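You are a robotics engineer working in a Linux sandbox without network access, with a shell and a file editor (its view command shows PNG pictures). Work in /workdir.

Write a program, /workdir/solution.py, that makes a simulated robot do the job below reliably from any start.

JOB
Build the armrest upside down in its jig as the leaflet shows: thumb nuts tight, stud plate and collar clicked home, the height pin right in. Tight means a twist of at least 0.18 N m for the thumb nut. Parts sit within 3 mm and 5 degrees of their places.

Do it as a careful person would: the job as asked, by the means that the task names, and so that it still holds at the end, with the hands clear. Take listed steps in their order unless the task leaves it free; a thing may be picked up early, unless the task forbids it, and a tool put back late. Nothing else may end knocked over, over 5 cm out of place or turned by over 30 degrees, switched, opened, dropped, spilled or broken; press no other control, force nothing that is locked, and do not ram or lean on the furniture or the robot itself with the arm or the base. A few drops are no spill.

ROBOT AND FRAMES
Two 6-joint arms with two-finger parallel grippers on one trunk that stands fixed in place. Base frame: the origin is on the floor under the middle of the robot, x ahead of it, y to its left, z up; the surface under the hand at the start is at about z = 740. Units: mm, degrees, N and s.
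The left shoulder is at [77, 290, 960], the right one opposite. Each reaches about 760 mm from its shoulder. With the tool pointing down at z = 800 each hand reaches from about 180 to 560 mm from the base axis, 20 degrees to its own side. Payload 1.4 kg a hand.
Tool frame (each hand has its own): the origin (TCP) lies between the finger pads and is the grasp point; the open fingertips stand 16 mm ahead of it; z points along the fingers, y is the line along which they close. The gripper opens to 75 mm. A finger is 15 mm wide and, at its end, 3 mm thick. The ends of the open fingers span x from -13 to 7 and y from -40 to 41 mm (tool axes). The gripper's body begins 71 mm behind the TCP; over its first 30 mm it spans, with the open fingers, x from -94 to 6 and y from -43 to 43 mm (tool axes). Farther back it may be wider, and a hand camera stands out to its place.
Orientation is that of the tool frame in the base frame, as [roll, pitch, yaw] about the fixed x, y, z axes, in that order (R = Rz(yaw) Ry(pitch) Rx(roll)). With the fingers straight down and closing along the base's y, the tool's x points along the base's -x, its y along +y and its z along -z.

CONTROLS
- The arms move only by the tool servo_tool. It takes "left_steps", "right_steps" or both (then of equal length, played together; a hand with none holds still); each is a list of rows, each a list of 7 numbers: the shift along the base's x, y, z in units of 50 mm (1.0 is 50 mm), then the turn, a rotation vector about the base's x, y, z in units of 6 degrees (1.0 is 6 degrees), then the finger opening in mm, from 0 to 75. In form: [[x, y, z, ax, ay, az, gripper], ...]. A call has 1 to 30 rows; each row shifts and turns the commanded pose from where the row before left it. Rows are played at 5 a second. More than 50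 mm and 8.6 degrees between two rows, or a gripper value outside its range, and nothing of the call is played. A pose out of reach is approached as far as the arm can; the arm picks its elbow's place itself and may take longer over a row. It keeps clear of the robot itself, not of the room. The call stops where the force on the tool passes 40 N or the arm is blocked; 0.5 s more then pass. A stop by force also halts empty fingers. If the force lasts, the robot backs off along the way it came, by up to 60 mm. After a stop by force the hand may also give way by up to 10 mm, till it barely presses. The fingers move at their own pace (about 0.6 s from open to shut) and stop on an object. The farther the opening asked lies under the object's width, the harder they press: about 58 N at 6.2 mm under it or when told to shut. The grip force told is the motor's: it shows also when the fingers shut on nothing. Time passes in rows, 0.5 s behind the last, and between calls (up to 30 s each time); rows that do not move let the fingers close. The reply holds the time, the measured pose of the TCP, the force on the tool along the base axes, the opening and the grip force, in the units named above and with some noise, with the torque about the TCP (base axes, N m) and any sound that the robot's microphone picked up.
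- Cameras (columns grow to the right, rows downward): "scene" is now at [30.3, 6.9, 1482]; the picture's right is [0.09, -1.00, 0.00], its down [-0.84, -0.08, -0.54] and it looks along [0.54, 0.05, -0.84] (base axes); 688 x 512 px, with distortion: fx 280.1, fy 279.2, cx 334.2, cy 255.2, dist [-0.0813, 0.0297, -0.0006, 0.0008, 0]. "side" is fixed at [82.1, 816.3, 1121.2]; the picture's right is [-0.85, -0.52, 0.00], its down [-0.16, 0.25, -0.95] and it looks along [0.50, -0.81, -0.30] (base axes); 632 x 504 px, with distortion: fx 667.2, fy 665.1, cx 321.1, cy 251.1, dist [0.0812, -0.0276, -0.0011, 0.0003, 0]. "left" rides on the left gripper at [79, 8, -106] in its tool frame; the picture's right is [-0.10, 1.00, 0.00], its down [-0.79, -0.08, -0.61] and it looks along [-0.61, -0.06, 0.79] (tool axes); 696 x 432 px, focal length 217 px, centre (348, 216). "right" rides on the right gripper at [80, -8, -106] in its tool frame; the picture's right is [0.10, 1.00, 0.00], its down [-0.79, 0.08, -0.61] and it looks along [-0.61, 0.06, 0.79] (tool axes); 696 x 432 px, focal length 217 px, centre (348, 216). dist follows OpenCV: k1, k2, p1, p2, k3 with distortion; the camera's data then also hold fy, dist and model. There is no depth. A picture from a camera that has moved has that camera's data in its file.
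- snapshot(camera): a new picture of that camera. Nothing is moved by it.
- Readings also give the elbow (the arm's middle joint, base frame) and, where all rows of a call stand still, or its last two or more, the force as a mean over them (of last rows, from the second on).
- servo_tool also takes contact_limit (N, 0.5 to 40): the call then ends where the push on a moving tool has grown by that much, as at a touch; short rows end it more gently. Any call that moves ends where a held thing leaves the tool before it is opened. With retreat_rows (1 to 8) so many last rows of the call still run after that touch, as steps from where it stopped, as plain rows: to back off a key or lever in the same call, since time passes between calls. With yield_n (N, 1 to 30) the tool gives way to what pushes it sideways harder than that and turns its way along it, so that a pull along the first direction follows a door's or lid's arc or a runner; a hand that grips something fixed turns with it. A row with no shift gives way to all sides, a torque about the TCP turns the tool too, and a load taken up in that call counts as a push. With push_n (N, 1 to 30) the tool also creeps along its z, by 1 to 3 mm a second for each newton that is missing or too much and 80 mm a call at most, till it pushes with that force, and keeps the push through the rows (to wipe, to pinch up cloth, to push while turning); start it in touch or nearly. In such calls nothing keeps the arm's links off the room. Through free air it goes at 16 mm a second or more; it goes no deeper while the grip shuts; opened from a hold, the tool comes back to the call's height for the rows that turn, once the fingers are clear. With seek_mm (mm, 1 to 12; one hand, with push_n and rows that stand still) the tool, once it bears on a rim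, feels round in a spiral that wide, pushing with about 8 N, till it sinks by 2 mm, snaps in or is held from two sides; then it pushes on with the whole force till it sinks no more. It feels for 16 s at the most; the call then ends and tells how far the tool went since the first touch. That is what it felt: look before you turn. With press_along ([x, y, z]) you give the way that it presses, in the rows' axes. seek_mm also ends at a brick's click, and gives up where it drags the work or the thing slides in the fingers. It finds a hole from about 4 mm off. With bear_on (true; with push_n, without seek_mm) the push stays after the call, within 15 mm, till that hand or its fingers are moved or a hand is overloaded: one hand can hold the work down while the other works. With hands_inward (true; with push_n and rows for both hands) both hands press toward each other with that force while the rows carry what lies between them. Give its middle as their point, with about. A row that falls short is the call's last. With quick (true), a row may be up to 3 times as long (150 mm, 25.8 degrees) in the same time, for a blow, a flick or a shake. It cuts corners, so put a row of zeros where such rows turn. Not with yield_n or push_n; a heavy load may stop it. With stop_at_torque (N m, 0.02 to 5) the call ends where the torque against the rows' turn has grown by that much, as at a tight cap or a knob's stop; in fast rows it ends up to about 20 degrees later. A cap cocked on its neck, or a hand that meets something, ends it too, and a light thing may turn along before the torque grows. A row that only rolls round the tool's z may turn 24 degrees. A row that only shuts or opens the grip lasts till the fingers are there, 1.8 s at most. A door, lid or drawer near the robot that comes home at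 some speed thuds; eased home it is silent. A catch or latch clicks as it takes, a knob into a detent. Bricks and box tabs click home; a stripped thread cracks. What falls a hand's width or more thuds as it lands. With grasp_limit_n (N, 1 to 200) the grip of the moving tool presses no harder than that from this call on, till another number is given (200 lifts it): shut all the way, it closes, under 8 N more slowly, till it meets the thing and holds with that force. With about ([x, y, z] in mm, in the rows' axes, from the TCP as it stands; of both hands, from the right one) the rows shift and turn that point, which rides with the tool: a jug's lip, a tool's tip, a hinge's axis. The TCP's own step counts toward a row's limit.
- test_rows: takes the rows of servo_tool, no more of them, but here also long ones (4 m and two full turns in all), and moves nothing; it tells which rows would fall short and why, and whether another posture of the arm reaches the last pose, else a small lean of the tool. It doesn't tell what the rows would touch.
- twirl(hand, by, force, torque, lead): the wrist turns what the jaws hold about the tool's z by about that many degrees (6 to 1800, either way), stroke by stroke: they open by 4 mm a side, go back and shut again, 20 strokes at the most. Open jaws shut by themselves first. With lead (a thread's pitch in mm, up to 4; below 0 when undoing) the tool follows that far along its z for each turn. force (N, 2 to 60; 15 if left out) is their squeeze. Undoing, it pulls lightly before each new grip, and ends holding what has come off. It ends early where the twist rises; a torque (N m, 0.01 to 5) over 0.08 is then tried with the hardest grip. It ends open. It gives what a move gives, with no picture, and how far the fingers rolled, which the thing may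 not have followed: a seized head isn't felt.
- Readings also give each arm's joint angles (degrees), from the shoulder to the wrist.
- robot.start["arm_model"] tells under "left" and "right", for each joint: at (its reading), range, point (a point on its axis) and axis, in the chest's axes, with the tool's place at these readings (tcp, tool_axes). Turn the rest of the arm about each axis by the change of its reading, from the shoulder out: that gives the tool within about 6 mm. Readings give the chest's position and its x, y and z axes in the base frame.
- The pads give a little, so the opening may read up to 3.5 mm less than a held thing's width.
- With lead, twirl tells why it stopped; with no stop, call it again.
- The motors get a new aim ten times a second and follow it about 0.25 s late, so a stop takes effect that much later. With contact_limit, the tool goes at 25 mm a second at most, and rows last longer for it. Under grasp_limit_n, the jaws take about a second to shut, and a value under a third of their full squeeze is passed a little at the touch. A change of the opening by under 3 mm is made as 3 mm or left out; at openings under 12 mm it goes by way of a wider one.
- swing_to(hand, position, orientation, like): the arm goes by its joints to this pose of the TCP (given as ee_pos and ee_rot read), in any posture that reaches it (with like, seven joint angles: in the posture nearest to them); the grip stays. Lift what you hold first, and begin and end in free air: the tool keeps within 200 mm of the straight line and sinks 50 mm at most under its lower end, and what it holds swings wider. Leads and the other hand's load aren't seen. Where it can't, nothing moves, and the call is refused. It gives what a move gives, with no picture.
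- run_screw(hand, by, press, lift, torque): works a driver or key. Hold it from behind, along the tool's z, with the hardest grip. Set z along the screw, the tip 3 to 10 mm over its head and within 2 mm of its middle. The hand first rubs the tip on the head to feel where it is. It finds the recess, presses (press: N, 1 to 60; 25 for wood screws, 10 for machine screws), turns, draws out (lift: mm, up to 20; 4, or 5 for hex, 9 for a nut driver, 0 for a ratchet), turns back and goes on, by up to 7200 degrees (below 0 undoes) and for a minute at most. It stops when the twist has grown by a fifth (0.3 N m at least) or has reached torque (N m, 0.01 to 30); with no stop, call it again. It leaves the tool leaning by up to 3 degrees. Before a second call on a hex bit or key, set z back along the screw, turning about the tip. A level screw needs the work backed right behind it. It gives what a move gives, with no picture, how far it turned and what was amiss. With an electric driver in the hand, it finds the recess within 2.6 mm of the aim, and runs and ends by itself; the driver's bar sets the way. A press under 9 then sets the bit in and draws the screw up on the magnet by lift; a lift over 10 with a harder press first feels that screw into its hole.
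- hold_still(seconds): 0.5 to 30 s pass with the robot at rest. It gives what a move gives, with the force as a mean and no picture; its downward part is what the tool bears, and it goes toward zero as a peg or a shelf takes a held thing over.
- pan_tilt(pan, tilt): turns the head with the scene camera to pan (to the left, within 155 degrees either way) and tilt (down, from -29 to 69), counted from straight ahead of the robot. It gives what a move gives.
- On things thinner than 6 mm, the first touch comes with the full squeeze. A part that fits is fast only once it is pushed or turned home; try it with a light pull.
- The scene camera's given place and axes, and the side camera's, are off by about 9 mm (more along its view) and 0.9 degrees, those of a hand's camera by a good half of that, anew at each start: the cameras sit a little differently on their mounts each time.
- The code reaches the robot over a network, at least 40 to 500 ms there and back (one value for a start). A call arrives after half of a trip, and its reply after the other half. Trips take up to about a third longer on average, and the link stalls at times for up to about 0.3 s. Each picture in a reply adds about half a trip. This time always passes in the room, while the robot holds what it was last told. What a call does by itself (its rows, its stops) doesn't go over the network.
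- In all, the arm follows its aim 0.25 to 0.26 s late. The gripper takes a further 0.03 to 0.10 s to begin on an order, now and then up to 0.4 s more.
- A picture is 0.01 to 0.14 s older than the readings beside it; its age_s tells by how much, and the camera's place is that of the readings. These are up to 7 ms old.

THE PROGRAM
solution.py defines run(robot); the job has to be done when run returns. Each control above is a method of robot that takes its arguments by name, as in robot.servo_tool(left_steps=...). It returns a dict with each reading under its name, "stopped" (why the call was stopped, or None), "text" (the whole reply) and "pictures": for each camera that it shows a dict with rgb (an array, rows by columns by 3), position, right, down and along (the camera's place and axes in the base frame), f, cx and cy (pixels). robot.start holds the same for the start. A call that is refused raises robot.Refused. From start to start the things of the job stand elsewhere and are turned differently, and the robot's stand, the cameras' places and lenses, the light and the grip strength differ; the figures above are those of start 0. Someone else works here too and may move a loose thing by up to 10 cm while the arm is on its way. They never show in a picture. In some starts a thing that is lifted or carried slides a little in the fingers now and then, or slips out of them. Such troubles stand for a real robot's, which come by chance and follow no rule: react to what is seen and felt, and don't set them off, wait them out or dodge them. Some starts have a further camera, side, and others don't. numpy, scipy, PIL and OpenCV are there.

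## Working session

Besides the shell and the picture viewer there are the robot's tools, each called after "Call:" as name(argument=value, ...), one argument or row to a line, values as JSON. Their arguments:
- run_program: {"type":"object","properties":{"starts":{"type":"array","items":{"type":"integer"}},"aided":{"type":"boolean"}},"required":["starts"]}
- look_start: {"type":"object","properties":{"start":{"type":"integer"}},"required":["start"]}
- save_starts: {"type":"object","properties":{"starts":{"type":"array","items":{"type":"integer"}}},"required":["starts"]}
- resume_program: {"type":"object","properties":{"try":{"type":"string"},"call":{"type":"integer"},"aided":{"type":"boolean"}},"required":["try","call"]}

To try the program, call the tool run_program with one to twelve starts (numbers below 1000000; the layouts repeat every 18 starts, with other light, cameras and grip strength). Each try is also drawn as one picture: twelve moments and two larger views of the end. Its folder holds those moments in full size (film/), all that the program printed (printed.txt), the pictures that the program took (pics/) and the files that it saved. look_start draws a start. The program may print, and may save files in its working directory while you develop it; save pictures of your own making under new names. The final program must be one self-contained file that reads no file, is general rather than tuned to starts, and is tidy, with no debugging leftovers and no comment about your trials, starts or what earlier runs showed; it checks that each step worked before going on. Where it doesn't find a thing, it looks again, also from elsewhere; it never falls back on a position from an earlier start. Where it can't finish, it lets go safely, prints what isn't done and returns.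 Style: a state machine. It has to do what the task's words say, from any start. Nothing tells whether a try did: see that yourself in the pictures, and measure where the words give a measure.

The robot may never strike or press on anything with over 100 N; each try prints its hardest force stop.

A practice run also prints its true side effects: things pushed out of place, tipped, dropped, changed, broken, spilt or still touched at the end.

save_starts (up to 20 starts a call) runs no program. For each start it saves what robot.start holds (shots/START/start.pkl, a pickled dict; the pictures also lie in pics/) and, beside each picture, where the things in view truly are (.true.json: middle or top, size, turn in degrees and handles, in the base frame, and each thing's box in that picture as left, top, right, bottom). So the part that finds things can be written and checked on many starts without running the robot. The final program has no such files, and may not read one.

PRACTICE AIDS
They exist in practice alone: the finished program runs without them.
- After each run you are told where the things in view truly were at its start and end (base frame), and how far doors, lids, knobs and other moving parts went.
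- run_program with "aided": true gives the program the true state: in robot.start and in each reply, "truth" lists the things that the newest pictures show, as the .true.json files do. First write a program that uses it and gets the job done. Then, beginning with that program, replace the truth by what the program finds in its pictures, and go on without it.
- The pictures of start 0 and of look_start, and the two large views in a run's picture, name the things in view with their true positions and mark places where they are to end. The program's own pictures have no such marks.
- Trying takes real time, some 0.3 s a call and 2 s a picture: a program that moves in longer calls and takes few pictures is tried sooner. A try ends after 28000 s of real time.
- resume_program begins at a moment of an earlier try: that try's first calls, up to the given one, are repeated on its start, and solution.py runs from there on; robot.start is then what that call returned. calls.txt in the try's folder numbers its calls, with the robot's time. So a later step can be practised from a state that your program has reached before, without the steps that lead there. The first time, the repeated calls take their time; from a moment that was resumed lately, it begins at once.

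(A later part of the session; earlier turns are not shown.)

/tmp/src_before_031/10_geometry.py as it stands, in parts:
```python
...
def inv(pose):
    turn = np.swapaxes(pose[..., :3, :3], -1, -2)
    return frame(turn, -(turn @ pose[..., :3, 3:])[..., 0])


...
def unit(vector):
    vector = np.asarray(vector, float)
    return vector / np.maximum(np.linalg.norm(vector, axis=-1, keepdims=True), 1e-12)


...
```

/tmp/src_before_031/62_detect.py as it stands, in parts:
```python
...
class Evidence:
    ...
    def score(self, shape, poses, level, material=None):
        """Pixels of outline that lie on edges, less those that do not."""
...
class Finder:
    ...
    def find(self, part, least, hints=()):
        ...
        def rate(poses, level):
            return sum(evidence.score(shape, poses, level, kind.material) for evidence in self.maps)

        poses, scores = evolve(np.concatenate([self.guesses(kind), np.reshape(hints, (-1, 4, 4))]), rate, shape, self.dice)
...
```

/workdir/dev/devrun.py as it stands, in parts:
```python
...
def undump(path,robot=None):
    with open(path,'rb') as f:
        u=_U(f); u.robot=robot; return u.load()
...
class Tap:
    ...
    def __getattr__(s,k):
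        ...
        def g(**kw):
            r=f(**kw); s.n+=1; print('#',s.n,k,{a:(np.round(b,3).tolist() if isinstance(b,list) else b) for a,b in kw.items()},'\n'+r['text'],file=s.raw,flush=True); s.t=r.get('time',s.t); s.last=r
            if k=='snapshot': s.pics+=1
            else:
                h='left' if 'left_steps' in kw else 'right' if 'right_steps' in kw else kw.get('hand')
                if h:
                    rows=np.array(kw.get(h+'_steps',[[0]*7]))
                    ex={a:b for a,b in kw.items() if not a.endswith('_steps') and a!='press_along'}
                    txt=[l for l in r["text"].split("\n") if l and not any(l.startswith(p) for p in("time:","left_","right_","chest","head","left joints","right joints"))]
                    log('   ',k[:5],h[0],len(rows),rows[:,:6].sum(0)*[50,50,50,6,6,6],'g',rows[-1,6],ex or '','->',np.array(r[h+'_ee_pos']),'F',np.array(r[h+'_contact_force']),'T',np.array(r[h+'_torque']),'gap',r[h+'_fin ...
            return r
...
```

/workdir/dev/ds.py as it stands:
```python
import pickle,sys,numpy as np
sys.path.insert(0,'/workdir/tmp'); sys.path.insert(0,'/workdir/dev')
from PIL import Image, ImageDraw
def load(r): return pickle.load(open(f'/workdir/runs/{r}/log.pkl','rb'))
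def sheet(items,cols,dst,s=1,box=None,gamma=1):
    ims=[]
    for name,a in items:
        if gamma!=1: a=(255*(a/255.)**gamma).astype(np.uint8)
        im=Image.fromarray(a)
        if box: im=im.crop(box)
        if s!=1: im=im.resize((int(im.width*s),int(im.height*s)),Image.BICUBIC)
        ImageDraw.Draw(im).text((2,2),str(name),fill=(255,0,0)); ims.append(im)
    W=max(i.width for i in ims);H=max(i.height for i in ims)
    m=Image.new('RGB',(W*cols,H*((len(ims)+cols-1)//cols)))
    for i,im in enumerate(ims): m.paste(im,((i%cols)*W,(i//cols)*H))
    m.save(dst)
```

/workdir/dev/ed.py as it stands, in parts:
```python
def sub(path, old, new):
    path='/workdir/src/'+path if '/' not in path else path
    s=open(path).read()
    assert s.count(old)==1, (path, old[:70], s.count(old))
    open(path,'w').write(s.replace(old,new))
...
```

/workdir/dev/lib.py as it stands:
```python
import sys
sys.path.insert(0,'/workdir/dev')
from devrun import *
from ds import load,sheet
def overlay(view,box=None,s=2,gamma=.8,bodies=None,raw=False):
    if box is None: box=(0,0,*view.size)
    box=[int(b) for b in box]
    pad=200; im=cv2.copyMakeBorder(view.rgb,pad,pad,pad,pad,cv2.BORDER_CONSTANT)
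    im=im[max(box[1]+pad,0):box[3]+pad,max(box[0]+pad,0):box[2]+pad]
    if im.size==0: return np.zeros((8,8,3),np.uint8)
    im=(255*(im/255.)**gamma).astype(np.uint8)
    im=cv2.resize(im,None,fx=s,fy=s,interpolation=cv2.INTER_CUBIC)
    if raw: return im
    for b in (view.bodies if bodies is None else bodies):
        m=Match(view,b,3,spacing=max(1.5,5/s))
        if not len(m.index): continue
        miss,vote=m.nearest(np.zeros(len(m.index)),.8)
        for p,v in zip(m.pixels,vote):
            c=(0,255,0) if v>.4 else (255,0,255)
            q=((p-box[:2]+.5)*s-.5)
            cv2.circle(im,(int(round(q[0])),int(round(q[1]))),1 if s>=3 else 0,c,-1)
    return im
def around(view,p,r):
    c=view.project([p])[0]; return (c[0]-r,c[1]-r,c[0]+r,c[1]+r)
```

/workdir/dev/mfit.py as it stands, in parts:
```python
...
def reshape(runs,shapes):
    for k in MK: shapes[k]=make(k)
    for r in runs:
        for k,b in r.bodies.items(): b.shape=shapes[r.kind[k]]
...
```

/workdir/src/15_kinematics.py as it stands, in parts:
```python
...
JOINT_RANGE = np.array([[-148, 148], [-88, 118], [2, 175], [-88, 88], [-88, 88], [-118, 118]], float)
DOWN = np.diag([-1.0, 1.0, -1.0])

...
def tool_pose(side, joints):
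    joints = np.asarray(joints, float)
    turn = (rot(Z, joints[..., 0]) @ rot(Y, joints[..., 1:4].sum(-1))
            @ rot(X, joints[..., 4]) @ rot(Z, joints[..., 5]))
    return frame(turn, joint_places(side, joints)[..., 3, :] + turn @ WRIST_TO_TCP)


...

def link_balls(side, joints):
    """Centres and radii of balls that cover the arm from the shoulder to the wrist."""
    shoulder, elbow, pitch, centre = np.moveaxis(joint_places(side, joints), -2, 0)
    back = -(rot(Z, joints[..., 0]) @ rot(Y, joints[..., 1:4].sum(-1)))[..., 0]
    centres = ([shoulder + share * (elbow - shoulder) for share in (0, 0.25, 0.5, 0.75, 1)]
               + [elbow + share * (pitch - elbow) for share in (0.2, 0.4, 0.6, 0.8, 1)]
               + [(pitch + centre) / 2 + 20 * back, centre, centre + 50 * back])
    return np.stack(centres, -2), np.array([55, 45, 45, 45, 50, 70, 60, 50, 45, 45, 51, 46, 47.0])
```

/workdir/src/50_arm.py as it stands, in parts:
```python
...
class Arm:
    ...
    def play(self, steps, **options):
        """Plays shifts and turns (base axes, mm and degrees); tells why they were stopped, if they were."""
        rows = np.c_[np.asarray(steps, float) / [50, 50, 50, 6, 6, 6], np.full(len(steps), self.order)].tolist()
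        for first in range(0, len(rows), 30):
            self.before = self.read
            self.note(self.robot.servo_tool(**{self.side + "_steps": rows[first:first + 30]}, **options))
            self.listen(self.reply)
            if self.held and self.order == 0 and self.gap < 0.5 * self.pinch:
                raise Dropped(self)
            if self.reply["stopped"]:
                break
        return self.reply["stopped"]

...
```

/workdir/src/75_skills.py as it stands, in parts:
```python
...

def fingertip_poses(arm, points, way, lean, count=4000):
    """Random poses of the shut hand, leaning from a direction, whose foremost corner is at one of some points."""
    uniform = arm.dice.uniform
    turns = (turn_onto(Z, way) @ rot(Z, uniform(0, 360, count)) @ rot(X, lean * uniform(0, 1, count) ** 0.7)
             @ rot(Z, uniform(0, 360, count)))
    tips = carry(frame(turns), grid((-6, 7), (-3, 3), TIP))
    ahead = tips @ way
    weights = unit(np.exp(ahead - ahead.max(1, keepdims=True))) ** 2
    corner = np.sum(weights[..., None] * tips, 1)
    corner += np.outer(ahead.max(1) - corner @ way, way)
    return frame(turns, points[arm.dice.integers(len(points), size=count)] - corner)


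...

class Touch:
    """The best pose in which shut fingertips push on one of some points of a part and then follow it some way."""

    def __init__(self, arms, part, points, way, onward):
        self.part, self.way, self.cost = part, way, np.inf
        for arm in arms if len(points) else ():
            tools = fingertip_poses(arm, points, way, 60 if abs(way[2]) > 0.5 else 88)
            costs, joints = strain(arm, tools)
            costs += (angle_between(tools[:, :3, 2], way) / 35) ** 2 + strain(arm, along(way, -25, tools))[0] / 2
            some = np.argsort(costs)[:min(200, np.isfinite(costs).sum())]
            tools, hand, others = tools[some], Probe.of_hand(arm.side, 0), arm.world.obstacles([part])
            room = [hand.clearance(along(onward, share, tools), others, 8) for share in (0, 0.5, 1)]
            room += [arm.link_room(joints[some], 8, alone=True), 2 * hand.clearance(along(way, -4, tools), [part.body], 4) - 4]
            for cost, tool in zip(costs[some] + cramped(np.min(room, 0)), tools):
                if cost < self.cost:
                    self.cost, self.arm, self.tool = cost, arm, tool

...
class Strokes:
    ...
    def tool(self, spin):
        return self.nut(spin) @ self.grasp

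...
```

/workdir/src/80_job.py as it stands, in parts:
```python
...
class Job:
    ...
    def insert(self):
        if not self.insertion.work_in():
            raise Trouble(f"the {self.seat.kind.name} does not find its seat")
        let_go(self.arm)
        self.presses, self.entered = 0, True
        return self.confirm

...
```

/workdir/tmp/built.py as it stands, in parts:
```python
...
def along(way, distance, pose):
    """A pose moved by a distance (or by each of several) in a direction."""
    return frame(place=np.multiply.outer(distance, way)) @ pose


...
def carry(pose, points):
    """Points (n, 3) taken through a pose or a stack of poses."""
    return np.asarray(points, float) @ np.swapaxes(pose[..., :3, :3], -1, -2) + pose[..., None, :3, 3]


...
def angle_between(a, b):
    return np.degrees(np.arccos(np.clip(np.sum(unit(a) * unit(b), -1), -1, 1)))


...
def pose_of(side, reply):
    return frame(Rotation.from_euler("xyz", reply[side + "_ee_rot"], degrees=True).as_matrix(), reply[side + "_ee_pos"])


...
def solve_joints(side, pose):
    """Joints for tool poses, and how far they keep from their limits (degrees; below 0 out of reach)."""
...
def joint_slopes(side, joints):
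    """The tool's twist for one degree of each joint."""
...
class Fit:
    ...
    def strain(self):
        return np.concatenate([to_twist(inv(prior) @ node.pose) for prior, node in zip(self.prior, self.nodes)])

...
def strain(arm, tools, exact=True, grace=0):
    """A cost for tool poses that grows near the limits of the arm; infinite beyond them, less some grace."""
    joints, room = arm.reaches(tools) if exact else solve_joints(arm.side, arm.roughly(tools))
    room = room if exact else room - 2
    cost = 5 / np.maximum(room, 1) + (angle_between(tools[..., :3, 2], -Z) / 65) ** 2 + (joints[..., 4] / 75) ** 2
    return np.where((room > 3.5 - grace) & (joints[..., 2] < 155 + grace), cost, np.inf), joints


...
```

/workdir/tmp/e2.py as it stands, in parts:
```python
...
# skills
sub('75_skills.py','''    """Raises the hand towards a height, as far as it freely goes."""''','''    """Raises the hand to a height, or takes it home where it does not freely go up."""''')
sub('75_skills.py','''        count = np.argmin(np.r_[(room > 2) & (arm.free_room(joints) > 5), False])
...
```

```bash
cd /workdir && cat > tmp/stiff.py <<'E'
import sys,glob,re,ast; sys.path.insert(0,'dev')
from lib import *
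def calls(path):
    for blk in open(path).read().split('\n# ')[0:]:
        head,_,rest=blk.partition('\n')
        m=re.match(r'#? ?(\d+) (\w+) (\{.*\})',head)
        if not m: continue
        r={}
        for l in rest.split('\n'):
            k,_,v=l.partition(': ')
            if k.startswith(('left_','right_')):
                try: r[k]=ast.literal_eval(v)
                except: pass
        yield int(m[1]),m[2],ast.literal_eval(m[3]),r
rows=[]
for p in sorted(glob.glob('runs/03[579]_*/raw.txt')):
    prev=None
    for n,k,kw,r in calls(p):
        if k!='servo_tool': continue
        if prev and kw.get('push_n',0)>20 and prev[0].get('push_n')==6:
            s='left' if 'left_steps' in kw else 'right'
            a,b=prev[1],r
            pa,pb=pose_of(s,a),pose_of(s,b)
            qa,qb=solve_joints(s,pa)[0],solve_joints(s,pb)[0]
            J=joint_slopes(s,qa); R=pa[:3,:3]; J=np.vstack([R@J[:3],R@J[3:]])
            dF=np.subtract(b[s+'_contact_force'],a[s+'_contact_force']); dT=np.subtract(b[s+'_torque'],a[s+'_torque'])
            tau=J[:3].T@dF*57.3/1000+J[3:].T@dT
            down=np.linalg.solve(J,[0,0,-1,0,0,0])
            print(p[5:16],n,s[0],'q',qa.round(0),'dq',(qb-qa).round(2),'tau',tau.round(2),'dF',dF, 'dp',(pb-pa)[:3,3])
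            if abs((pb-pa)[0,3])<5: rows.append((qb-qa,tau,down,J,s,qa))
        prev=(kw,r)
A=[];y=[]
for i,(dq,tau,down,J,s,q) in enumerate(rows):
    a=np.zeros((6,6+len(rows))); a[:,:6]=np.diag(tau); a[:,6+i]=down; A.append(a); y.append(dq)
A=np.vstack(A);y=np.concatenate(y)
x=np.linalg.lstsq(A,y,rcond=None)[0]
print('deg per Nm',x[:6],'K',57.3/x[:6],'depth',x[6:],'res',(A@x-y).reshape(-1,6).std(0))
E
timeout 200 python tmp/stiff.py
```

```text
035_start33 128 r q [26. 64. 49. 51. -3. 99.] dq [-0.35  0.31  1.23 -1.39 -1.46 -0.3 ] tau [ -1.79 -12.26  -6.38  -0.74  -0.42   0.17] dF [-1.6 -4.4 23.2] dp [-1.5  0.  -6.8]
035_start38 147 r q [ 37.  58.  58.  54.  -2. -93.] dq [ 0.33  0.14  1.19 -1.29  1.04  0.15] tau [ 1.2  -9.77 -3.95  0.86  0.37  0.11] dF [-7.7 -2.5 21.2] dp [-0.9 -0.7 -5.6]
035_start42 207 r q [ 35.  60.  58.  42.   2. -88.] dq [ 0.34  0.35  0.93 -1.13  1.18  0.04] tau [ 2.44 -8.17 -2.1   1.62  0.12  0.28] dF [-14.3  -3.5  18.6] dp [-1.1 -0.7 -6.1]
035_start42 1678 r q [27. 49. 52. 56.  1. 94.] dq [-0.41 -1.62  6.82 -9.61 -0.03 -0.08] tau [-2.17 -9.25 -3.98  0.56 -0.12 -0.13] dF [-7.  -8.9 17.5] dp [12.6  2.  -9.2]
037_start21 1065 l q [-24.  43.  61.  65.   2. -93.] dq [ 0.31 -0.89  4.19 -3.96  1.17 -0.15] tau [ 1.07 -9.28 -3.15  1.91  0.44  0.3 ] dF [-10.5   8.1  20.2] dp [ -0.9  -0.3 -10.1]
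037_start27 1105 l q [-37.  44.  58.  66.  -3.  87.] dq [-0.33 -1.56  5.38 -5.34 -2.42 -0.17] tau [ -1.98 -10.5   -5.76  -0.16  -0.33   0.05] dF [-5.5 -1.2 22.1] dp [ 2.9  2.8 -8.2]
037_start28 1366 r q [24. 41. 64. 61.  2. 91.] dq [-0.27 -0.93  4.31 -4.1  -1.27 -0.18] tau [-1.9  -9.02 -3.65  1.18 -0.02 -0.23] dF [-7.3 -8.3 19.4] dp [ -1.7   0.7 -10.5]
039_start29 131 r q [31. 58. 60. 48.  2. 87.] dq [-0.26  0.13  1.12 -1.22 -1.08 -0.2 ] tau [-0.68 -8.5  -3.49  0.57 -0.3  -0.1 ] dF [-4.9 -4.9 18.2] dp [-1.5 -0.1 -5.2]
039_start29 923 r q [31. 46. 54. 63.  2. 87.] dq [-0.27 -1.2   4.74 -4.1  -1.1  -0.09] tau [-0.91 -9.19 -4.05  0.78 -0.3  -0.14] dF [-6.2 -6.4 18.7] dp [ -1.5  -0.1 -10.3]
039_start30 124 l q [-23.  56.  62.  52.   4. -69.] dq [ 0.24  0.3   1.08 -1.13  0.9   0.08] tau [  2.   -10.6   -5.39   0.     0.37  -0.05] dF [-0.2  4.5 22.5] dp [-1.8  0.3 -6.3]
039_start30 1138 l q [-24.  42.  61.  62.   4. -77.] dq [ 0.3  -1.29  4.66 -3.91  1.19 -0.04] tau [ 1.81 -9.02 -4.22  0.65  0.29  0.11] dF [-4.7  6.9 19.2] dp [-2.5  0.3 -9.2]
039_start32 132 r q [ 39.  56.  62.  46.   0. -77.] dq [ 0.33  0.43  0.93 -1.22  1.15  0.04] tau [  2.06 -10.12  -4.53   0.35   0.14   0.01] dF [-7.2 -0.5 21.5] dp [-0.7 -0.8 -6.7]
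039_start32 1342 r q [ 40.  44.  59.  60.  -1. -90.] dq [ 0.12 -1.11  5.2  -7.    3.24 -0.1 ] tau [ 0.25 -8.29 -3.36  1.02  0.54  0.21] dF [-8.1 -5.2 17.1] dp [10.6 -1.8 -8. ]
039_start34 203 l q [-28.  58.  58.  52.   1. -82.] dq [ 0.11  0.1   1.12 -1.12  0.7  -0.03] tau [ 2.37 -9.08 -3.64  0.87  0.02  0.14] dF [-3.8  7.7 19.9] dp [-1.7 -0.2 -5.1]
039_start34 1101 l q [-29.  45.  58.  61.   5. -92.] dq [ 0.36 -1.36  5.16 -4.81  1.44 -0.07] tau [ 1.93 -9.19 -3.59  1.23  0.27  0.22] dF [-7.4  9.5 19. ] dp [-1.2 -0.2 -9.7]
039_start36 180 l q [-35.  58.  58.  57.  -1.  78.] dq [-0.28  0.07  1.39 -1.31 -1.13 -0.25] tau [-1.97 -8.52 -3.22  1.23 -0.08 -0.18] dF [-7.9  0.2 19.5] dp [-1.2  1.7 -5.7]
039_start37 167 l q [-35.  57.  60.  56.  -3.  87.] dq [-0.35  0.4   0.86 -0.97 -1.32 -0.22] tau [-1.59 -8.59 -3.29  1.12 -0.31 -0.16] dF [-7.5  0.8 19.6] dp [-0.9  1.4 -5.8]
039_start37 1080 l q [-25.  44.  58.  62.  -0. -96.] dq [  0.56  -0.01   8.59 -21.65  -2.53  -2.84] tau [ 2.47 -4.74 -3.03 -0.76 -0.38 -0.13] dF [1.7 4.4 9. ] dp [ 52.4  -9.6 -16.5]
039_start43 174 r q [ 34.  54.  65.  50.  -3. -77.] dq [ 0.34  0.21  1.14 -1.15  1.01  0.05] tau [ 1.13 -8.74 -4.08  0.28  0.33  0.1 ] dF [-4.7  0.  19. ] dp [-1.6 -1.  -6. ]
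039_start43 1087 r q [ 35.  42.  60.  63.  -2. -79.] dq [ 0.3  -1.71  5.33 -5.18  1.55  0.02] tau [ 1.39 -8.68 -3.61  1.2   0.23  0.18] dF [-9.3 -2.3 18.8] dp [ 1.4 -1.4 -8.2]
deg per Nm [ 0.16  0.07 -0.03  0.27  4.    0.12] K [  349.7    785.93 -1699.67   212.72    14.32   465.91] depth [ 8.31  9.54 10.02 19.13 21.55 19.58  8.92 17.82  8.08 18.36  8.86  8.71 21.99 10.29  8.33  8.37 22.51] res [0.11 0.44 0.13 0.15 0.59 0.12]
```

```bash
cd /workdir && cat >> tmp/stiff.py <<'E'
from scipy.optimize import least_squares
S=[]
for p in sorted(glob.glob('runs/03[579]_*/raw.txt')):
    prev=None
    for n,k,kw,r in calls(p):
        if k!='servo_tool': continue
        if prev and kw.get('push_n',0)>20 and prev[0].get('push_n')==6:
            s='left' if 'left_steps' in kw else 'right'
            a,b=prev[1],r
            pa,pb=pose_of(s,a),pose_of(s,b)
            qa=solve_joints(s,pa)[0]
            J=joint_slopes(s,qa); R=pa[:3,:3]; J=np.vstack([R@J[:3],R@J[3:]])
            Jt=J[:3]+np.radians(np.cross(J[3:].T,R[:,2]*16)).T
            F=np.array(b[s+'_contact_force']); dF=F-a[s+'_contact_force']
            if abs((pb-pa)[0,3])<5: S.append((Jt,F,dF,qa,p[5:16]))
        prev=(kw,r)
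def pred(c,Jt):
    C=(Jt*c)@Jt.T; f=np.linalg.solve(C,Z); return f/f[2]
for name,ix in(('F',1),('dF',2)):
    def res(x):
        c=np.exp([x[0],0,x[1],x[2],x[3],x[3]])
        return np.r_[np.concatenate([(pred(c,s[0])[:2]-s[ix][:2]/s[ix][2])*27 for s in S]),0.5*(x-[0,0,2,2])]
    o=least_squares(res,[0,0,2,2.]); c=np.exp([o.x[0],0,o.x[1],o.x[2],o.x[3],o.x[3]])
    print(name,c,res(o.x)[:-4].std())
    for s in S: print('  ',s[4],s[ix][:2]/s[ix][2]*27,pred(c,s[0])[:2]*27, 'levers',s[0][2]*57.3)
E
timeout 200 python tmp/stiff.py | tail -38
```

```text
039_start43 1087 r q [ 35.  42.  60.  63.  -2. -79.] dq [ 0.3  -1.71  5.33 -5.18  1.55  0.02] tau [ 1.39 -8.68 -3.61  1.2   0.23  0.18] dF [-9.3 -2.3 18.8] dp [ 1.4 -1.4 -8.2]
deg per Nm [ 0.16  0.07 -0.03  0.27  4.    0.12] K [  349.7    785.93 -1699.67   212.72    14.32   465.91] depth [ 8.31  9.54 10.02 19.13 21.55 19.58  8.92 17.82  8.08 18.36  8.86  8.71 21.99 10.29  8.33  8.37 22.51] res [0.11 0.44 0.13 0.15 0.59 0.12]
F [ 0.84  1.    1.8  46.13 10.04 10.04] 1.3616283636708915
   035_start33 [-6.08 -6.85] [-7.17 -9.15] levers [  -0.   -561.93 -325.6   -76.43  -52.3    11.55]
   035_start38 [-8.71 -1.86] [-7.42 -1.37] levers [   0.   -516.81 -292.6   -46.26   36.1    -7.56]
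   035_start42 [-13.75  -3.59] [-12.3   -2.85] levers [   0.   -560.47 -331.69  -86.86   45.98  -15.26]
   037_start21 [-8.37  9.  ] [-3.89  7.24] levers [   0.   -481.11 -300.15  -47.94   50.66   -7.78]
   037_start27 [-7.56 -0.42] [-8.78 -0.  ] levers [   0.   -488.21 -305.66  -53.66  -52.      9.82]
   037_start28 [-6.18 -7.83] [-5.7  -6.63] levers [  -0.   -486.99 -313.95  -61.8   -35.92   10.49]
   039_start29 [-3.71 -5.92] [-5.42 -7.36] levers [   0.   -529.76 -306.21  -61.32  -35.98   10.71]
   039_start29 [-7.55 -8.5 ] [-5.89 -7.66] levers [   0.   -514.26 -323.23  -71.39  -34.67   12.48]
   039_start30 [-2.52  6.29] [-2.5   6.55] levers [  -0.   -491.82 -273.03  -28.24   52.73   -8.25]
   039_start30 [-2.69  6.87] [-4.75  8.27] levers [   0.   -488.12 -311.57  -59.41   53.76  -12.35]
   039_start32 [-9.29 -1.26] [-8.9  -2.01] levers [  -0.   -522.79 -302.64  -58.4    41.83  -11.37]
   039_start34 [-3.3   7.48] [-3.88  6.88] levers [   0.   -516.23 -291.13  -45.16   44.31   -8.77]
   039_start34 [-5.44  8.96] [-5.31  9.84] levers [  -0.   -510.13 -324.31  -72.11   58.63  -12.29]
   039_start36 [-7.42 -1.48] [-5.91 -1.14] levers [  -0.   -493.52 -268.83  -22.41  -45.98    5.51]
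   039_start37 [-6.75 -0.96] [-6.76 -1.37] levers [   0.   -494.38 -271.94  -26.81  -53.22    5.13]
   039_start43 [-5.88  1.1 ] [-6.66 -0.62] levers [  -0.   -495.63 -281.95  -38.76   33.12   -7.54]
   039_start43 [-7.56  0.21] [-8.03 -1.29] levers [   0.   -485.99 -309.45  -57.35   34.35  -10.6 ]
dF [  0.69   1.    21.9  125.62  10.47  10.47] 3.0709262804800557
   035_start33 [-1.86 -5.12] [ -9.25 -10.96] levers [  -0.   -561.93 -325.6   -76.43  -52.3    11.55]
   035_start38 [-9.81 -3.18] [-9.77 -2.62] levers [   0.   -516.81 -292.6   -46.26   36.1    -7.56]
   035_start42 [-20.76  -5.08] [-14.8   -3.81] levers [   0.   -560.47 -331.69  -86.86   45.98  -15.26]
   037_start21 [-14.03  10.83] [-6.25  8.95] levers [   0.   -481.11 -300.15  -47.94   50.66   -7.78]
   037_start27 [-6.72 -1.47] [-11.45   1.16] levers [   0.   -488.21 -305.66  -53.66  -52.      9.82]
   037_start28 [-10.16 -11.55] [-8.13 -8.23] levers [  -0.   -486.99 -313.95  -61.8   -35.92   10.49]
   039_start29 [-7.27 -7.27] [-7.41 -9.09] levers [   0.   -529.76 -306.21  -61.32  -35.98   10.71]
   039_start29 [-8.95 -9.24] [-8.06 -9.51] levers [   0.   -514.26 -323.23  -71.39  -34.67   12.48]
   039_start30 [-0.24  5.4 ] [-4.75  8.16] levers [  -0.   -491.82 -273.03  -28.24   52.73   -8.25]
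   039_start30 [-6.61  9.7 ] [-7.1  10.12] levers [   0.   -488.12 -311.57  -59.41   53.76  -12.35]
   039_start32 [-9.04 -0.63] [-11.25  -3.28] levers [  -0.   -522.79 -302.64  -58.4    41.83  -11.37]
   039_start34 [-5.16 10.45] [-5.95  8.59] levers [   0.   -516.23 -291.13  -45.16   44.31   -8.77]
   039_start34 [-10.52  13.5 ] [-7.51 11.98] levers [  -0.   -510.13 -324.31  -72.11   58.63  -12.29]
   039_start36 [-10.94   0.28] [-8.39 -0.02] levers [  -0.   -493.52 -268.83  -22.41  -45.98    5.51]
   039_start37 [-10.33   1.1 ] [-9.3 -0.3] levers [   0.   -494.38 -271.94  -26.81  -53.22    5.13]
   039_start43 [-6.68  0.  ] [-9.06 -1.78] levers [  -0.   -495.63 -281.95  -38.76   33.12   -7.54]
   039_start43 [-13.36  -3.3 ] [-10.59  -2.55] levers [   0.   -485.99 -309.45  -57.35   34.35  -10.6 ]
```

```bash
cd /workdir && cat tmp/t7.py; cat dev/ed.py; sed -n 1,60p src/30_vision.py; free -m; cat /sys/fs/cgroup/memory.max /sys/fs/cgroup/memory.peak /sys/fs/cgroup/memory.events 2>/dev/null
```

```text
import sys,time; sys.path.insert(0,'dev')
from lib import *
from sets import *
for s in map(int,sys.argv[1:]):
    d=survey_set(s); w=d['world']; views=d['views']; boot=undump(f'tmp/boot{s}.pkl')
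    t=time.time(); f=Finder(views,open_ground(w),np.random.default_rng(0)); out=['%d init %.1f'%(s,time.time()-t)]
    for kind in [COLUMN,PAD,PLATE,STRIP,NUT,NUT,PIN,LINER,LINER,COLLAR,BRACKET,SPACER,SPACER]:
        t=time.time(); p=Part(kind); ok=f.find(p)
        e=min(kind.differences(p.pose,kind.face_up(b[None])[0]) for k,b in boot if k is kind) if ok else -1
        out.append('%s %.0f %s%.1f (%.0fs)'%(kind.name.split()[-1],p.merit,'' if 0<=e<3 else '!!!',e,time.time()-t))
    print('; '.join(out),flush=True)
def sub(path, old, new):
    path='/workdir/src/'+path if '/' not in path else path
    s=open(path).read()
    assert s.count(old)==1, (path, old[:70], s.count(old))
    open(path,'w').write(s.replace(old,new))
def between(path, start, end, new):
    path='/workdir/src/'+path if '/' not in path else path
    s=open(path).read()
    assert s.count(start)==1, (path, start, s.count(start))
    a=s.index(start); b=s.index(end,a+1) if end else len(s)
    open(path,'w').write(s[:a]+new+s[b:])
# ---------------------------------------------------------------- pictures

def spread(mm, degrees):
    """Covariance of a pose from its standard deviations."""
    return np.diag(np.r_[np.broadcast_to(mm, 3), np.broadcast_to(degrees, 3)].astype(float) ** 2)


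def upright_spread(pose, across, up, lean, yaw):
    """Covariance, in a pose's own axes, of deviations given along and about the bench's axes."""
    back = np.kron(np.eye(2), pose[:3, :3].T)
    return back @ spread((across, across, up), (lean, lean, yaw)) @ back.T


def slip_spread(hold, mm, degrees):
    """Covariance, in a held part's own axes, of its sliding and turning between the finger pads."""
    back = inv(shift(z=-6) @ hold)
    adjoint = np.kron(np.eye(2), back[:3, :3])
    adjoint[:3, 3:] = np.radians(np.cross(back[:3, 3], back[:3, :3].T).T)
    return adjoint @ spread((mm, 0.2 + 0.1 * mm, mm), (0.25 * degrees, degrees, 0.25 * degrees)) @ adjoint.T


def camera_pose(picture):
    """The camera's pose in the base frame as the picture gives it."""
    u, _, v = np.linalg.svd(np.c_[picture["right"], picture["down"], picture["along"]])
    return frame(u @ v, picture["position"])


class Node:
    """An uncertain pose; its covariance is in its own axes."""

    def __init__(self, pose, cov=None):
        self.pose = pose
        self.cov = cov


def chain_pose(chain):
    pose = np.eye(4)
    for node in chain:
        pose = pose @ node.pose
    return pose


class Body:
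    """A shape at the end of a chain of nodes."""

    emphasis = None  # a weight for each edge sample, if some are known to show better than others

    def __init__(self, shape, chain, trust=1.0, blur=0.0):
        self.shape, self.chain = shape, chain
        self.trust = trust  # weight of its edges in a fit; 0 for something that is only in the way
        self.blur = blur  # mm by which it is taken larger when it hides other things

    @property
    def pose(self):
        return chain_pose(self.chain)


def hidden_by(bodies, points, eye):
    """Which points some bodies hide from an eye, all in the world's frame."""
    hidden = np.zeros(len(points), bool)
               total        used        free      shared  buff/cache   available
Mem:            3984         377        2768          13        1082        3607
Swap:              0           0           0
```

```bash
cd /workdir && cat > tmp/e1.py <<'E'
import sys; sys.path.insert(0,'dev')
from ed import *
sub('62_detect.py','''            return sum(evidence.score(shape, poses, level, kind.material) for evidence in self.maps)
''','''            return np.concatenate([sum(evidence.score(shape, some, level, kind.material) for evidence in self.maps)
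                                   for some in np.array_split(poses, len(poses) // 5000 + 1)])
''')
sub('15_kinematics.py','''def link_balls(''','''def thrust(side, joints, way):
    """The direction in which the fingertips truly push when the motors' aim moves along a way (base axes)."""
    slopes = joint_slopes(side, joints)
    tips = tool_pose(side, joints)[..., :3, :3] @ (slopes[..., :3, :] + np.radians(np.cross(slopes[..., 3:, :], TIP * Z, axis=-2)))
    return unit(np.linalg.inv(tips * SOFTNESS @ np.swapaxes(tips, -1, -2)) @ way)


def link_balls(''')
sub('15_kinematics.py','''DOWN = np.diag''','''SOFTNESS = np.array([0.85, 1, 1.8, 40, 10, 10])  # how much each joint yields to a torque, relative to the shoulder
DOWN = np.diag''')
E
python tmp/e1.py && cat > tmp/t20.py <<'E'
import sys; sys.path.insert(0,'dev')
from lib import *
q=np.array([[26,64,49,51,-3,99.],[-25,44,58,62,0,-96],[-23,56,62,52,4,-69]])
s=joint_slopes('left',q); print(s.shape)
try: print(thrust('left',q,-Z)*27)
except Exception as e: print(e)
E
python tmp/t20.py; sed -n 1,110p src/10_geometry.py
```

```text
(3, 6, 6)
axisb: axis -2 is out of bounds for array of dimension 1
# ---------------------------------------------------------------- rigid motions

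X, Y, Z = np.eye(3)


def rot(axis, degrees):
    """Rotation matrix (or a stack of them) about a unit axis."""
    angle = np.radians(np.asarray(degrees, float))[..., None, None]
    cross = np.cross(np.eye(3), axis)
    return np.eye(3) + np.sin(angle) * cross + (1 - np.cos(angle)) * (cross @ cross)


def frame(turn=np.eye(3), place=(0, 0, 0)):
    """Homogeneous pose (or a stack of them)."""
    turn, place = np.asarray(turn, float), np.asarray(place, float)
    pose = np.zeros(np.broadcast_shapes(turn.shape[:-2], place.shape[:-1]) + (4, 4))
    pose[..., :3, :3], pose[..., :3, 3], pose[..., 3, 3] = turn, place, 1
    return pose


def shift(x=0.0, y=0.0, z=0.0):
    return frame(place=(x, y, z))


def along(way, distance, pose):
    """A pose moved by a distance (or by each of several) in a direction."""
    return frame(place=np.multiply.outer(distance, way)) @ pose


def inv(pose):
    turn = np.swapaxes(pose[..., :3, :3], -1, -2)
    return frame(turn, -(turn @ pose[..., :3, 3:])[..., 0])


def carry(pose, points):
    """Points (n, 3) taken through a pose or a stack of poses."""
    return np.asarray(points, float) @ np.swapaxes(pose[..., :3, :3], -1, -2) + pose[..., None, :3, 3]


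def unit(vector):
    vector = np.asarray(vector, float)
    return vector / np.maximum(np.linalg.norm(vector, axis=-1, keepdims=True), 1e-12)


def from_twist(twist):
    """Pose of a small motion [x, y, z in mm, rotation vector in degrees]."""
    twist = np.asarray(twist, float)
    return frame(Rotation.from_rotvec(twist[..., 3:], degrees=True).as_matrix(), twist[..., :3])


def to_twist(pose):
    turn = Rotation.from_matrix(pose[..., :3, :3]).as_rotvec(degrees=True)
    return np.concatenate([pose[..., :3, 3], turn], -1)


def apart(a, b):
    """Distance and angle between two poses."""
    twist = to_twist(inv(a) @ b)
    return np.linalg.norm(twist[..., :3], axis=-1), np.linalg.norm(twist[..., 3:], axis=-1)


def angle_between(a, b):
    return np.degrees(np.arccos(np.clip(np.sum(unit(a) * unit(b), -1), -1, 1)))


def turn_onto(a, b):
    """The shortest rotation that takes direction a to direction b."""
    axis = np.cross(a, b)
    if np.linalg.norm(axis) < 1e-9:
        axis = np.cross(a, X if abs(a[0]) < 0.9 else Y)
    return rot(unit(axis), angle_between(a, b))


def flattened(pose):
    """Only the level shift and the turn about the vertical."""
    return frame(turn_onto(pose[:3, 2], Z) @ pose[:3, :3], pose[:3, 3] * [1, 1, 0])


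def turned_about(point, turn):
    return frame(turn, point - turn @ point)


# ---------------------------------------------------------------- shapes

class Solid:
    """A convex piece: the hull of some points."""

    def __init__(self, points, material=None):
        self.points = np.asarray(points, float)
        self.material = material
        planes = ConvexHull(self.points).equations
        self.planes = planes[np.unique(planes.round(4) + 0.0, axis=0, return_index=True)[1]]
        self.centre = (self.points.min(0) + self.points.max(0)) / 2
        self.half = self.points.max(0) - self.centre
        self.radius = np.linalg.norm(self.points - self.centre, axis=1).max()

    def moved(self, pose):
        return Solid(carry(pose, self.points), self.material)

    def height(self, points):
        """How far points lie outside (a lower bound; below 0 inside)."""
        return (points @ self.planes[:, :3].T + self.planes[:, 3]).max(-1)

    def edges(self):
        """Corner numbers and the two face normals of each edge."""
        on = np.abs(self.points @ self.planes[:, :3].T + self.planes[:, 3]) < 1e-3
        shared = np.triu(on.T.astype(int) @ on, 1)
        for a, b in zip(*np.nonzero(shared >= 2)):
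            corners = np.flatnonzero(on[:, a] & on[:, b])
            yield corners[0], corners[-1], self.planes[a, :3], self.planes[b, :3]
```

```bash
cd /workdir && cat > tmp/e1.py <<'E'
import sys; sys.path.insert(0,'dev')
from ed import *
sub('15_kinematics.py','''    tips = tool_pose(side, joints)[..., :3, :3] @ (slopes[..., :3, :] + np.radians(np.cross(slopes[..., 3:, :], TIP * Z, axis=-2)))
''','''    tips = tool_pose(side, joints)[..., :3, :3] @ (slopes[..., :3, :] + np.radians(np.cross(np.eye(3), -TIP * Z)) @ slopes[..., 3:, :])
''')
sub('75_skills.py','''def fingertip_poses(arm, points, way, lean, count=4000):''','''def fingertip_poses(arm, points, way, lean, count=12000):''')
sub('75_skills.py','''            costs += (angle_between(tools[:, :3, 2], way) / 35) ** 2 + strain(arm, along(way, -25, tools))[0] / 2
''','''            costs += (angle_between(tools[:, :3, 2], way) / 35) ** 2 + strain(arm, along(way, -25, tools))[0] / 2
            if onward[2] < -0.5:
                foot = part.middle - self.DEEP * Z - carry(tools, [TIP * Z])[:, 0]
                costs += (angle_between(thrust(arm.side, joints, way), foot @ arm.world.base[:3, :3]) / 3) ** 2
''')
sub('75_skills.py','''    """The best pose in which shut fingertips push on one of some points of a part and then follow it some way."""
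''','''    """The best pose in which shut fingertips push on one of some points of a part and then follow it some way."""

    DEEP = 145.0  # mm under the part's middle at which a downward push is aimed, so that it does not tip the armrest
''')
E
python tmp/e1.py && python tmp/t20.py; ls runs/039_start37/cp | grep -E "push|107|106"; cat > tmp/t21.py <<'E'
import sys,time,glob; sys.path.insert(0,'dev')
from lib import *
for p in sorted(glob.glob('runs/039_*/cp/*_push.pkl')):
    job,_=undump(p); part=job.plan.part; t=time.time()
    T=Touch(job.arms,part,carry(part.pose,part.kind.presses),-Z,-Z*2)
    q=T.arm.aim(T.tool)[1]
    print(p[5:],part.kind.name,T.arm.side,round(T.cost,2),'tip',carry(T.tool,[TIP*Z])[0],'z',T.tool[:3,2],'q',q.round(),'F',27*T.arm.world.base[:3,:3]@thrust(T.arm.side,q,-Z),round(time.time()-t,1))
E
timeout 400 python tmp/t21.py
```

```text
(3, 6, 6)
[[  6.84   8.4  -24.73]
 [  6.47  -7.47 -25.13]
 [  2.67  -6.45 -26.08]]
0160_push.pkl
1069_confirm.pkl
1070_push.pkl
039_start29/cp/0121_push.pkl stud plate left 8.4 tip [ 2.47  9.33 49.99] z [ 0.09 -0.02 -1.  ] q [ -28.   66.   42.   69.   -2. -107.] F [  2.25  -4.78 -26.48] 0.7
039_start29/cp/0916_push.pkl column collar left 17.51 tip [-14.06  -4.77 168.36] z [ 0.11 -0.24 -0.96] q [-36.  50.  46.  73.   7.  98.] F [  6.69  -2.58 -26.03] 0.7Traceback (most recent call last):
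  File "/workdir/tmp/t21.py", line 6, in <module>
    q=T.arm.aim(T.tool)[1]
      ^^^^^
AttributeError: 'Touch' object has no attribute 'arm'
```

```bash
cd /workdir && cat > tmp/e1.py <<'E'
import sys; sys.path.insert(0,'dev')
from ed import *
sub('75_skills.py','''                foot = part.middle - self.DEEP * Z - carry(tools, [TIP * Z])[:, 0]
                costs += (angle_between(thrust(arm.side, joints, way), foot @ arm.world.base[:3, :3]) / 3) ** 2
''','''                costs += tipping(arm, tools, joints)
''')
sub('75_skills.py','''
    DEEP = 145.0  # mm under the part's middle at which a downward push is aimed, so that it does not tip the armrest
''','')
sub('75_skills.py','''class Touch:
''','''def tipping(arm, tools, joints):
    """The cost of downward pushes whose line of force misses the middle line of the armrest's narrow foot."""
    tips, force = carry(tools, [TIP * Z])[:, 0], thrust(arm.side, joints, -Z) @ arm.world.base[:3, :3].T
    miss = tips[:, 0] + force[:, 0] * (tips[:, 2] - JIG) / np.maximum(-force[:, 2], 0.1)
    return (miss / 8) ** 2 + (force[:, 1] / 0.3) ** 2


class Touch:
''')
sub('75_skills.py','''lean, count=12000):''','''lean, count=8000):''')
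E
python tmp/e1.py && cat > tmp/t21.py <<'E'
import sys,time,glob; sys.path.insert(0,'dev')
from lib import *
for p in sorted(glob.glob('runs/03[579]_*/cp/*_push.pkl')):
    job,_=undump(p); part=job.plan.part; t=time.time()
    if part.kind not in (COLLAR,PLATE): continue
    T=Touch(job.arms,part,carry(part.pose,part.kind.presses),-Z,-Z*2)
    if T.cost==np.inf: print(p,'none'); continue
    q=T.arm.aim(T.tool)[1]; f=T.arm.world.base[:3,:3]@thrust(T.arm.side,q,-Z); tip=carry(T.tool,[TIP*Z])[0]
    print(p[5:16],part.kind.name[-6:],T.arm.side[0],round(T.cost,2),'tip',tip.round(),'z',T.tool[:3,2],'q',q.round(),'F',(27*f).round(1),'miss %.0f'%(tip[0]+f[0]*(tip[2]-12)/-f[2]),round(time.time()-t,1))
E
timeout 400 python tmp/t21.py
```

```text
035_start33  plate l 3.14 tip [-3.  4. 53.] z [ 0.03 -0.26 -0.96] q [-31.  64.  45.  59.  13. 109.] F [  7.7  -4.5 -25.5] miss 9 0.7
035_start38  plate l 1.55 tip [-4.  3. 51.] z [-0.02 -0.17 -0.99] q [-35.  60.  53.  61.   9. 107.] F [  5.3  -2.2 -26.4] miss 4 0.5
035_start42  plate r 3.7 tip [-2.  5. 53.] z [ 0.09  0.21 -0.97] q [  33.   66.   44.   58.   -9. -109.] F [  8.3   3.9 -25.4] miss 11 0.6
035_start42 collar r 9.58 tip [-15.   3. 171.] z [ 0.09  0.72 -0.69] q [ 17.  59.  44.  52. -42.  46.] F [  4.1  13.6 -22.9] miss 13 0.5
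037_start21 collar l 1.98 tip [-12.  -3. 168.] z [ 0.18 -0.21 -0.96] q [-22.  48.  52.  70.   6. -74.] F [  2.1  -6.9 -26. ] miss 0 0.5
037_start27 collar l 2.32 tip [-11.   1. 168.] z [ 0.09 -0.03 -1.  ] q [-26.  49.  47.  76.  -1. -90.] F [  2.6  -5.5 -26.3] miss 5 0.6
037_start28 collar r 2.56 tip [-12.   6. 167.] z [ 0.11  0.16 -0.98] q [23. 49. 50. 74. -4. 94.] F [  2.5   6.6 -26.1] miss 3 0.6
039_start29  plate l 1.66 tip [-2.  3. 51.] z [-0.03 -0.24 -0.97] q [-33.  65.  43.  68.  12.  99.] F [  3.8  -2.1 -26.6] miss 3 0.6
039_start29 collar l 3.41 tip [-13.  -5. 169.] z [ 0.12 -0.35 -0.93] q [-24.  53.  46.  69.  16. -81.] F [  2.1  -9.8 -25. ] miss 0 0.6
039_start30  plate l 0.96 tip [-3.  5. 51.] z [-0.07 -0.15 -0.99] q [-31.  58.  55.  61.  11.  88.] F [  4.2  -1.5 -26.6] miss 3 0.6
039_start30 collar l 2.33 tip [-12.  -5. 168.] z [ 0.02 -0.12 -0.99] q [-23.  47.  51.  73.   8. -93.] F [  2.5  -8.  -25.7] miss 3 0.6
039_start32  plate l 1.29 tip [-5. -5. 52.] z [-0.04 -0.1  -0.99] q [-37.  64.  44.  68.   7. 104.] F [  4.9  -1.3 -26.5] miss 3 0.5
039_start32 collar l 3.43 tip [-13.  -5. 168.] z [ 0.12 -0.26 -0.96] q [-27.  51.  47.  67.  12. -76.] F [  3.   -9.4 -25.1] miss 6 0.6
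039_start34  plate r 1.71 tip [-3. 15. 50.] z [-0.02  0.2  -0.98] q [  37.   65.   44.   65.   -8. -105.] F [  5.5   2.4 -26.3] miss 5 0.6
039_start34 collar l 3.83 tip [-12.  -5. 170.] z [ 0.07 -0.4  -0.91] q [-24.  50.  53.  63.  20. -76.] F [  2.4 -11.2 -24.4] miss 3 0.5
039_start36  plate l 0.89 tip [-4. -5. 50.] z [-0.07 -0.1  -0.99] q [-32.  61.  50.  67.   8.  95.] F [  3.4  -0.4 -26.8] miss 1 0.5
039_start37  plate l 1.04 tip [-4. -7. 51.] z [-0.1  -0.16 -0.98] q [-32.  61.  49.  66.  12.  94.] F [  3.6  -1.7 -26.7] miss 1 0.5
039_start37 collar l 2.54 tip [-11.  -4. 168.] z [ 0.1  -0.16 -0.98] q [-24.  46.  54.  67.   7. -73.] F [  2.8  -7.6 -25.8] miss 6 0.5
039_start43  plate r 0.98 tip [-2. -6. 50.] z [-0.06  0.04 -1.  ] q [ 32.  62.  48.  68.  -6. -85.] F [  3.2  -0.5 -26.8] miss 2 0.5
039_start43 collar r 2.86 tip [-11.   5. 167.] z [ 0.02  0.14 -0.99] q [ 22.  47.  52.  73.  -8. 100.] F [  2.6   8.1 -25.6] miss 5 0.5
```

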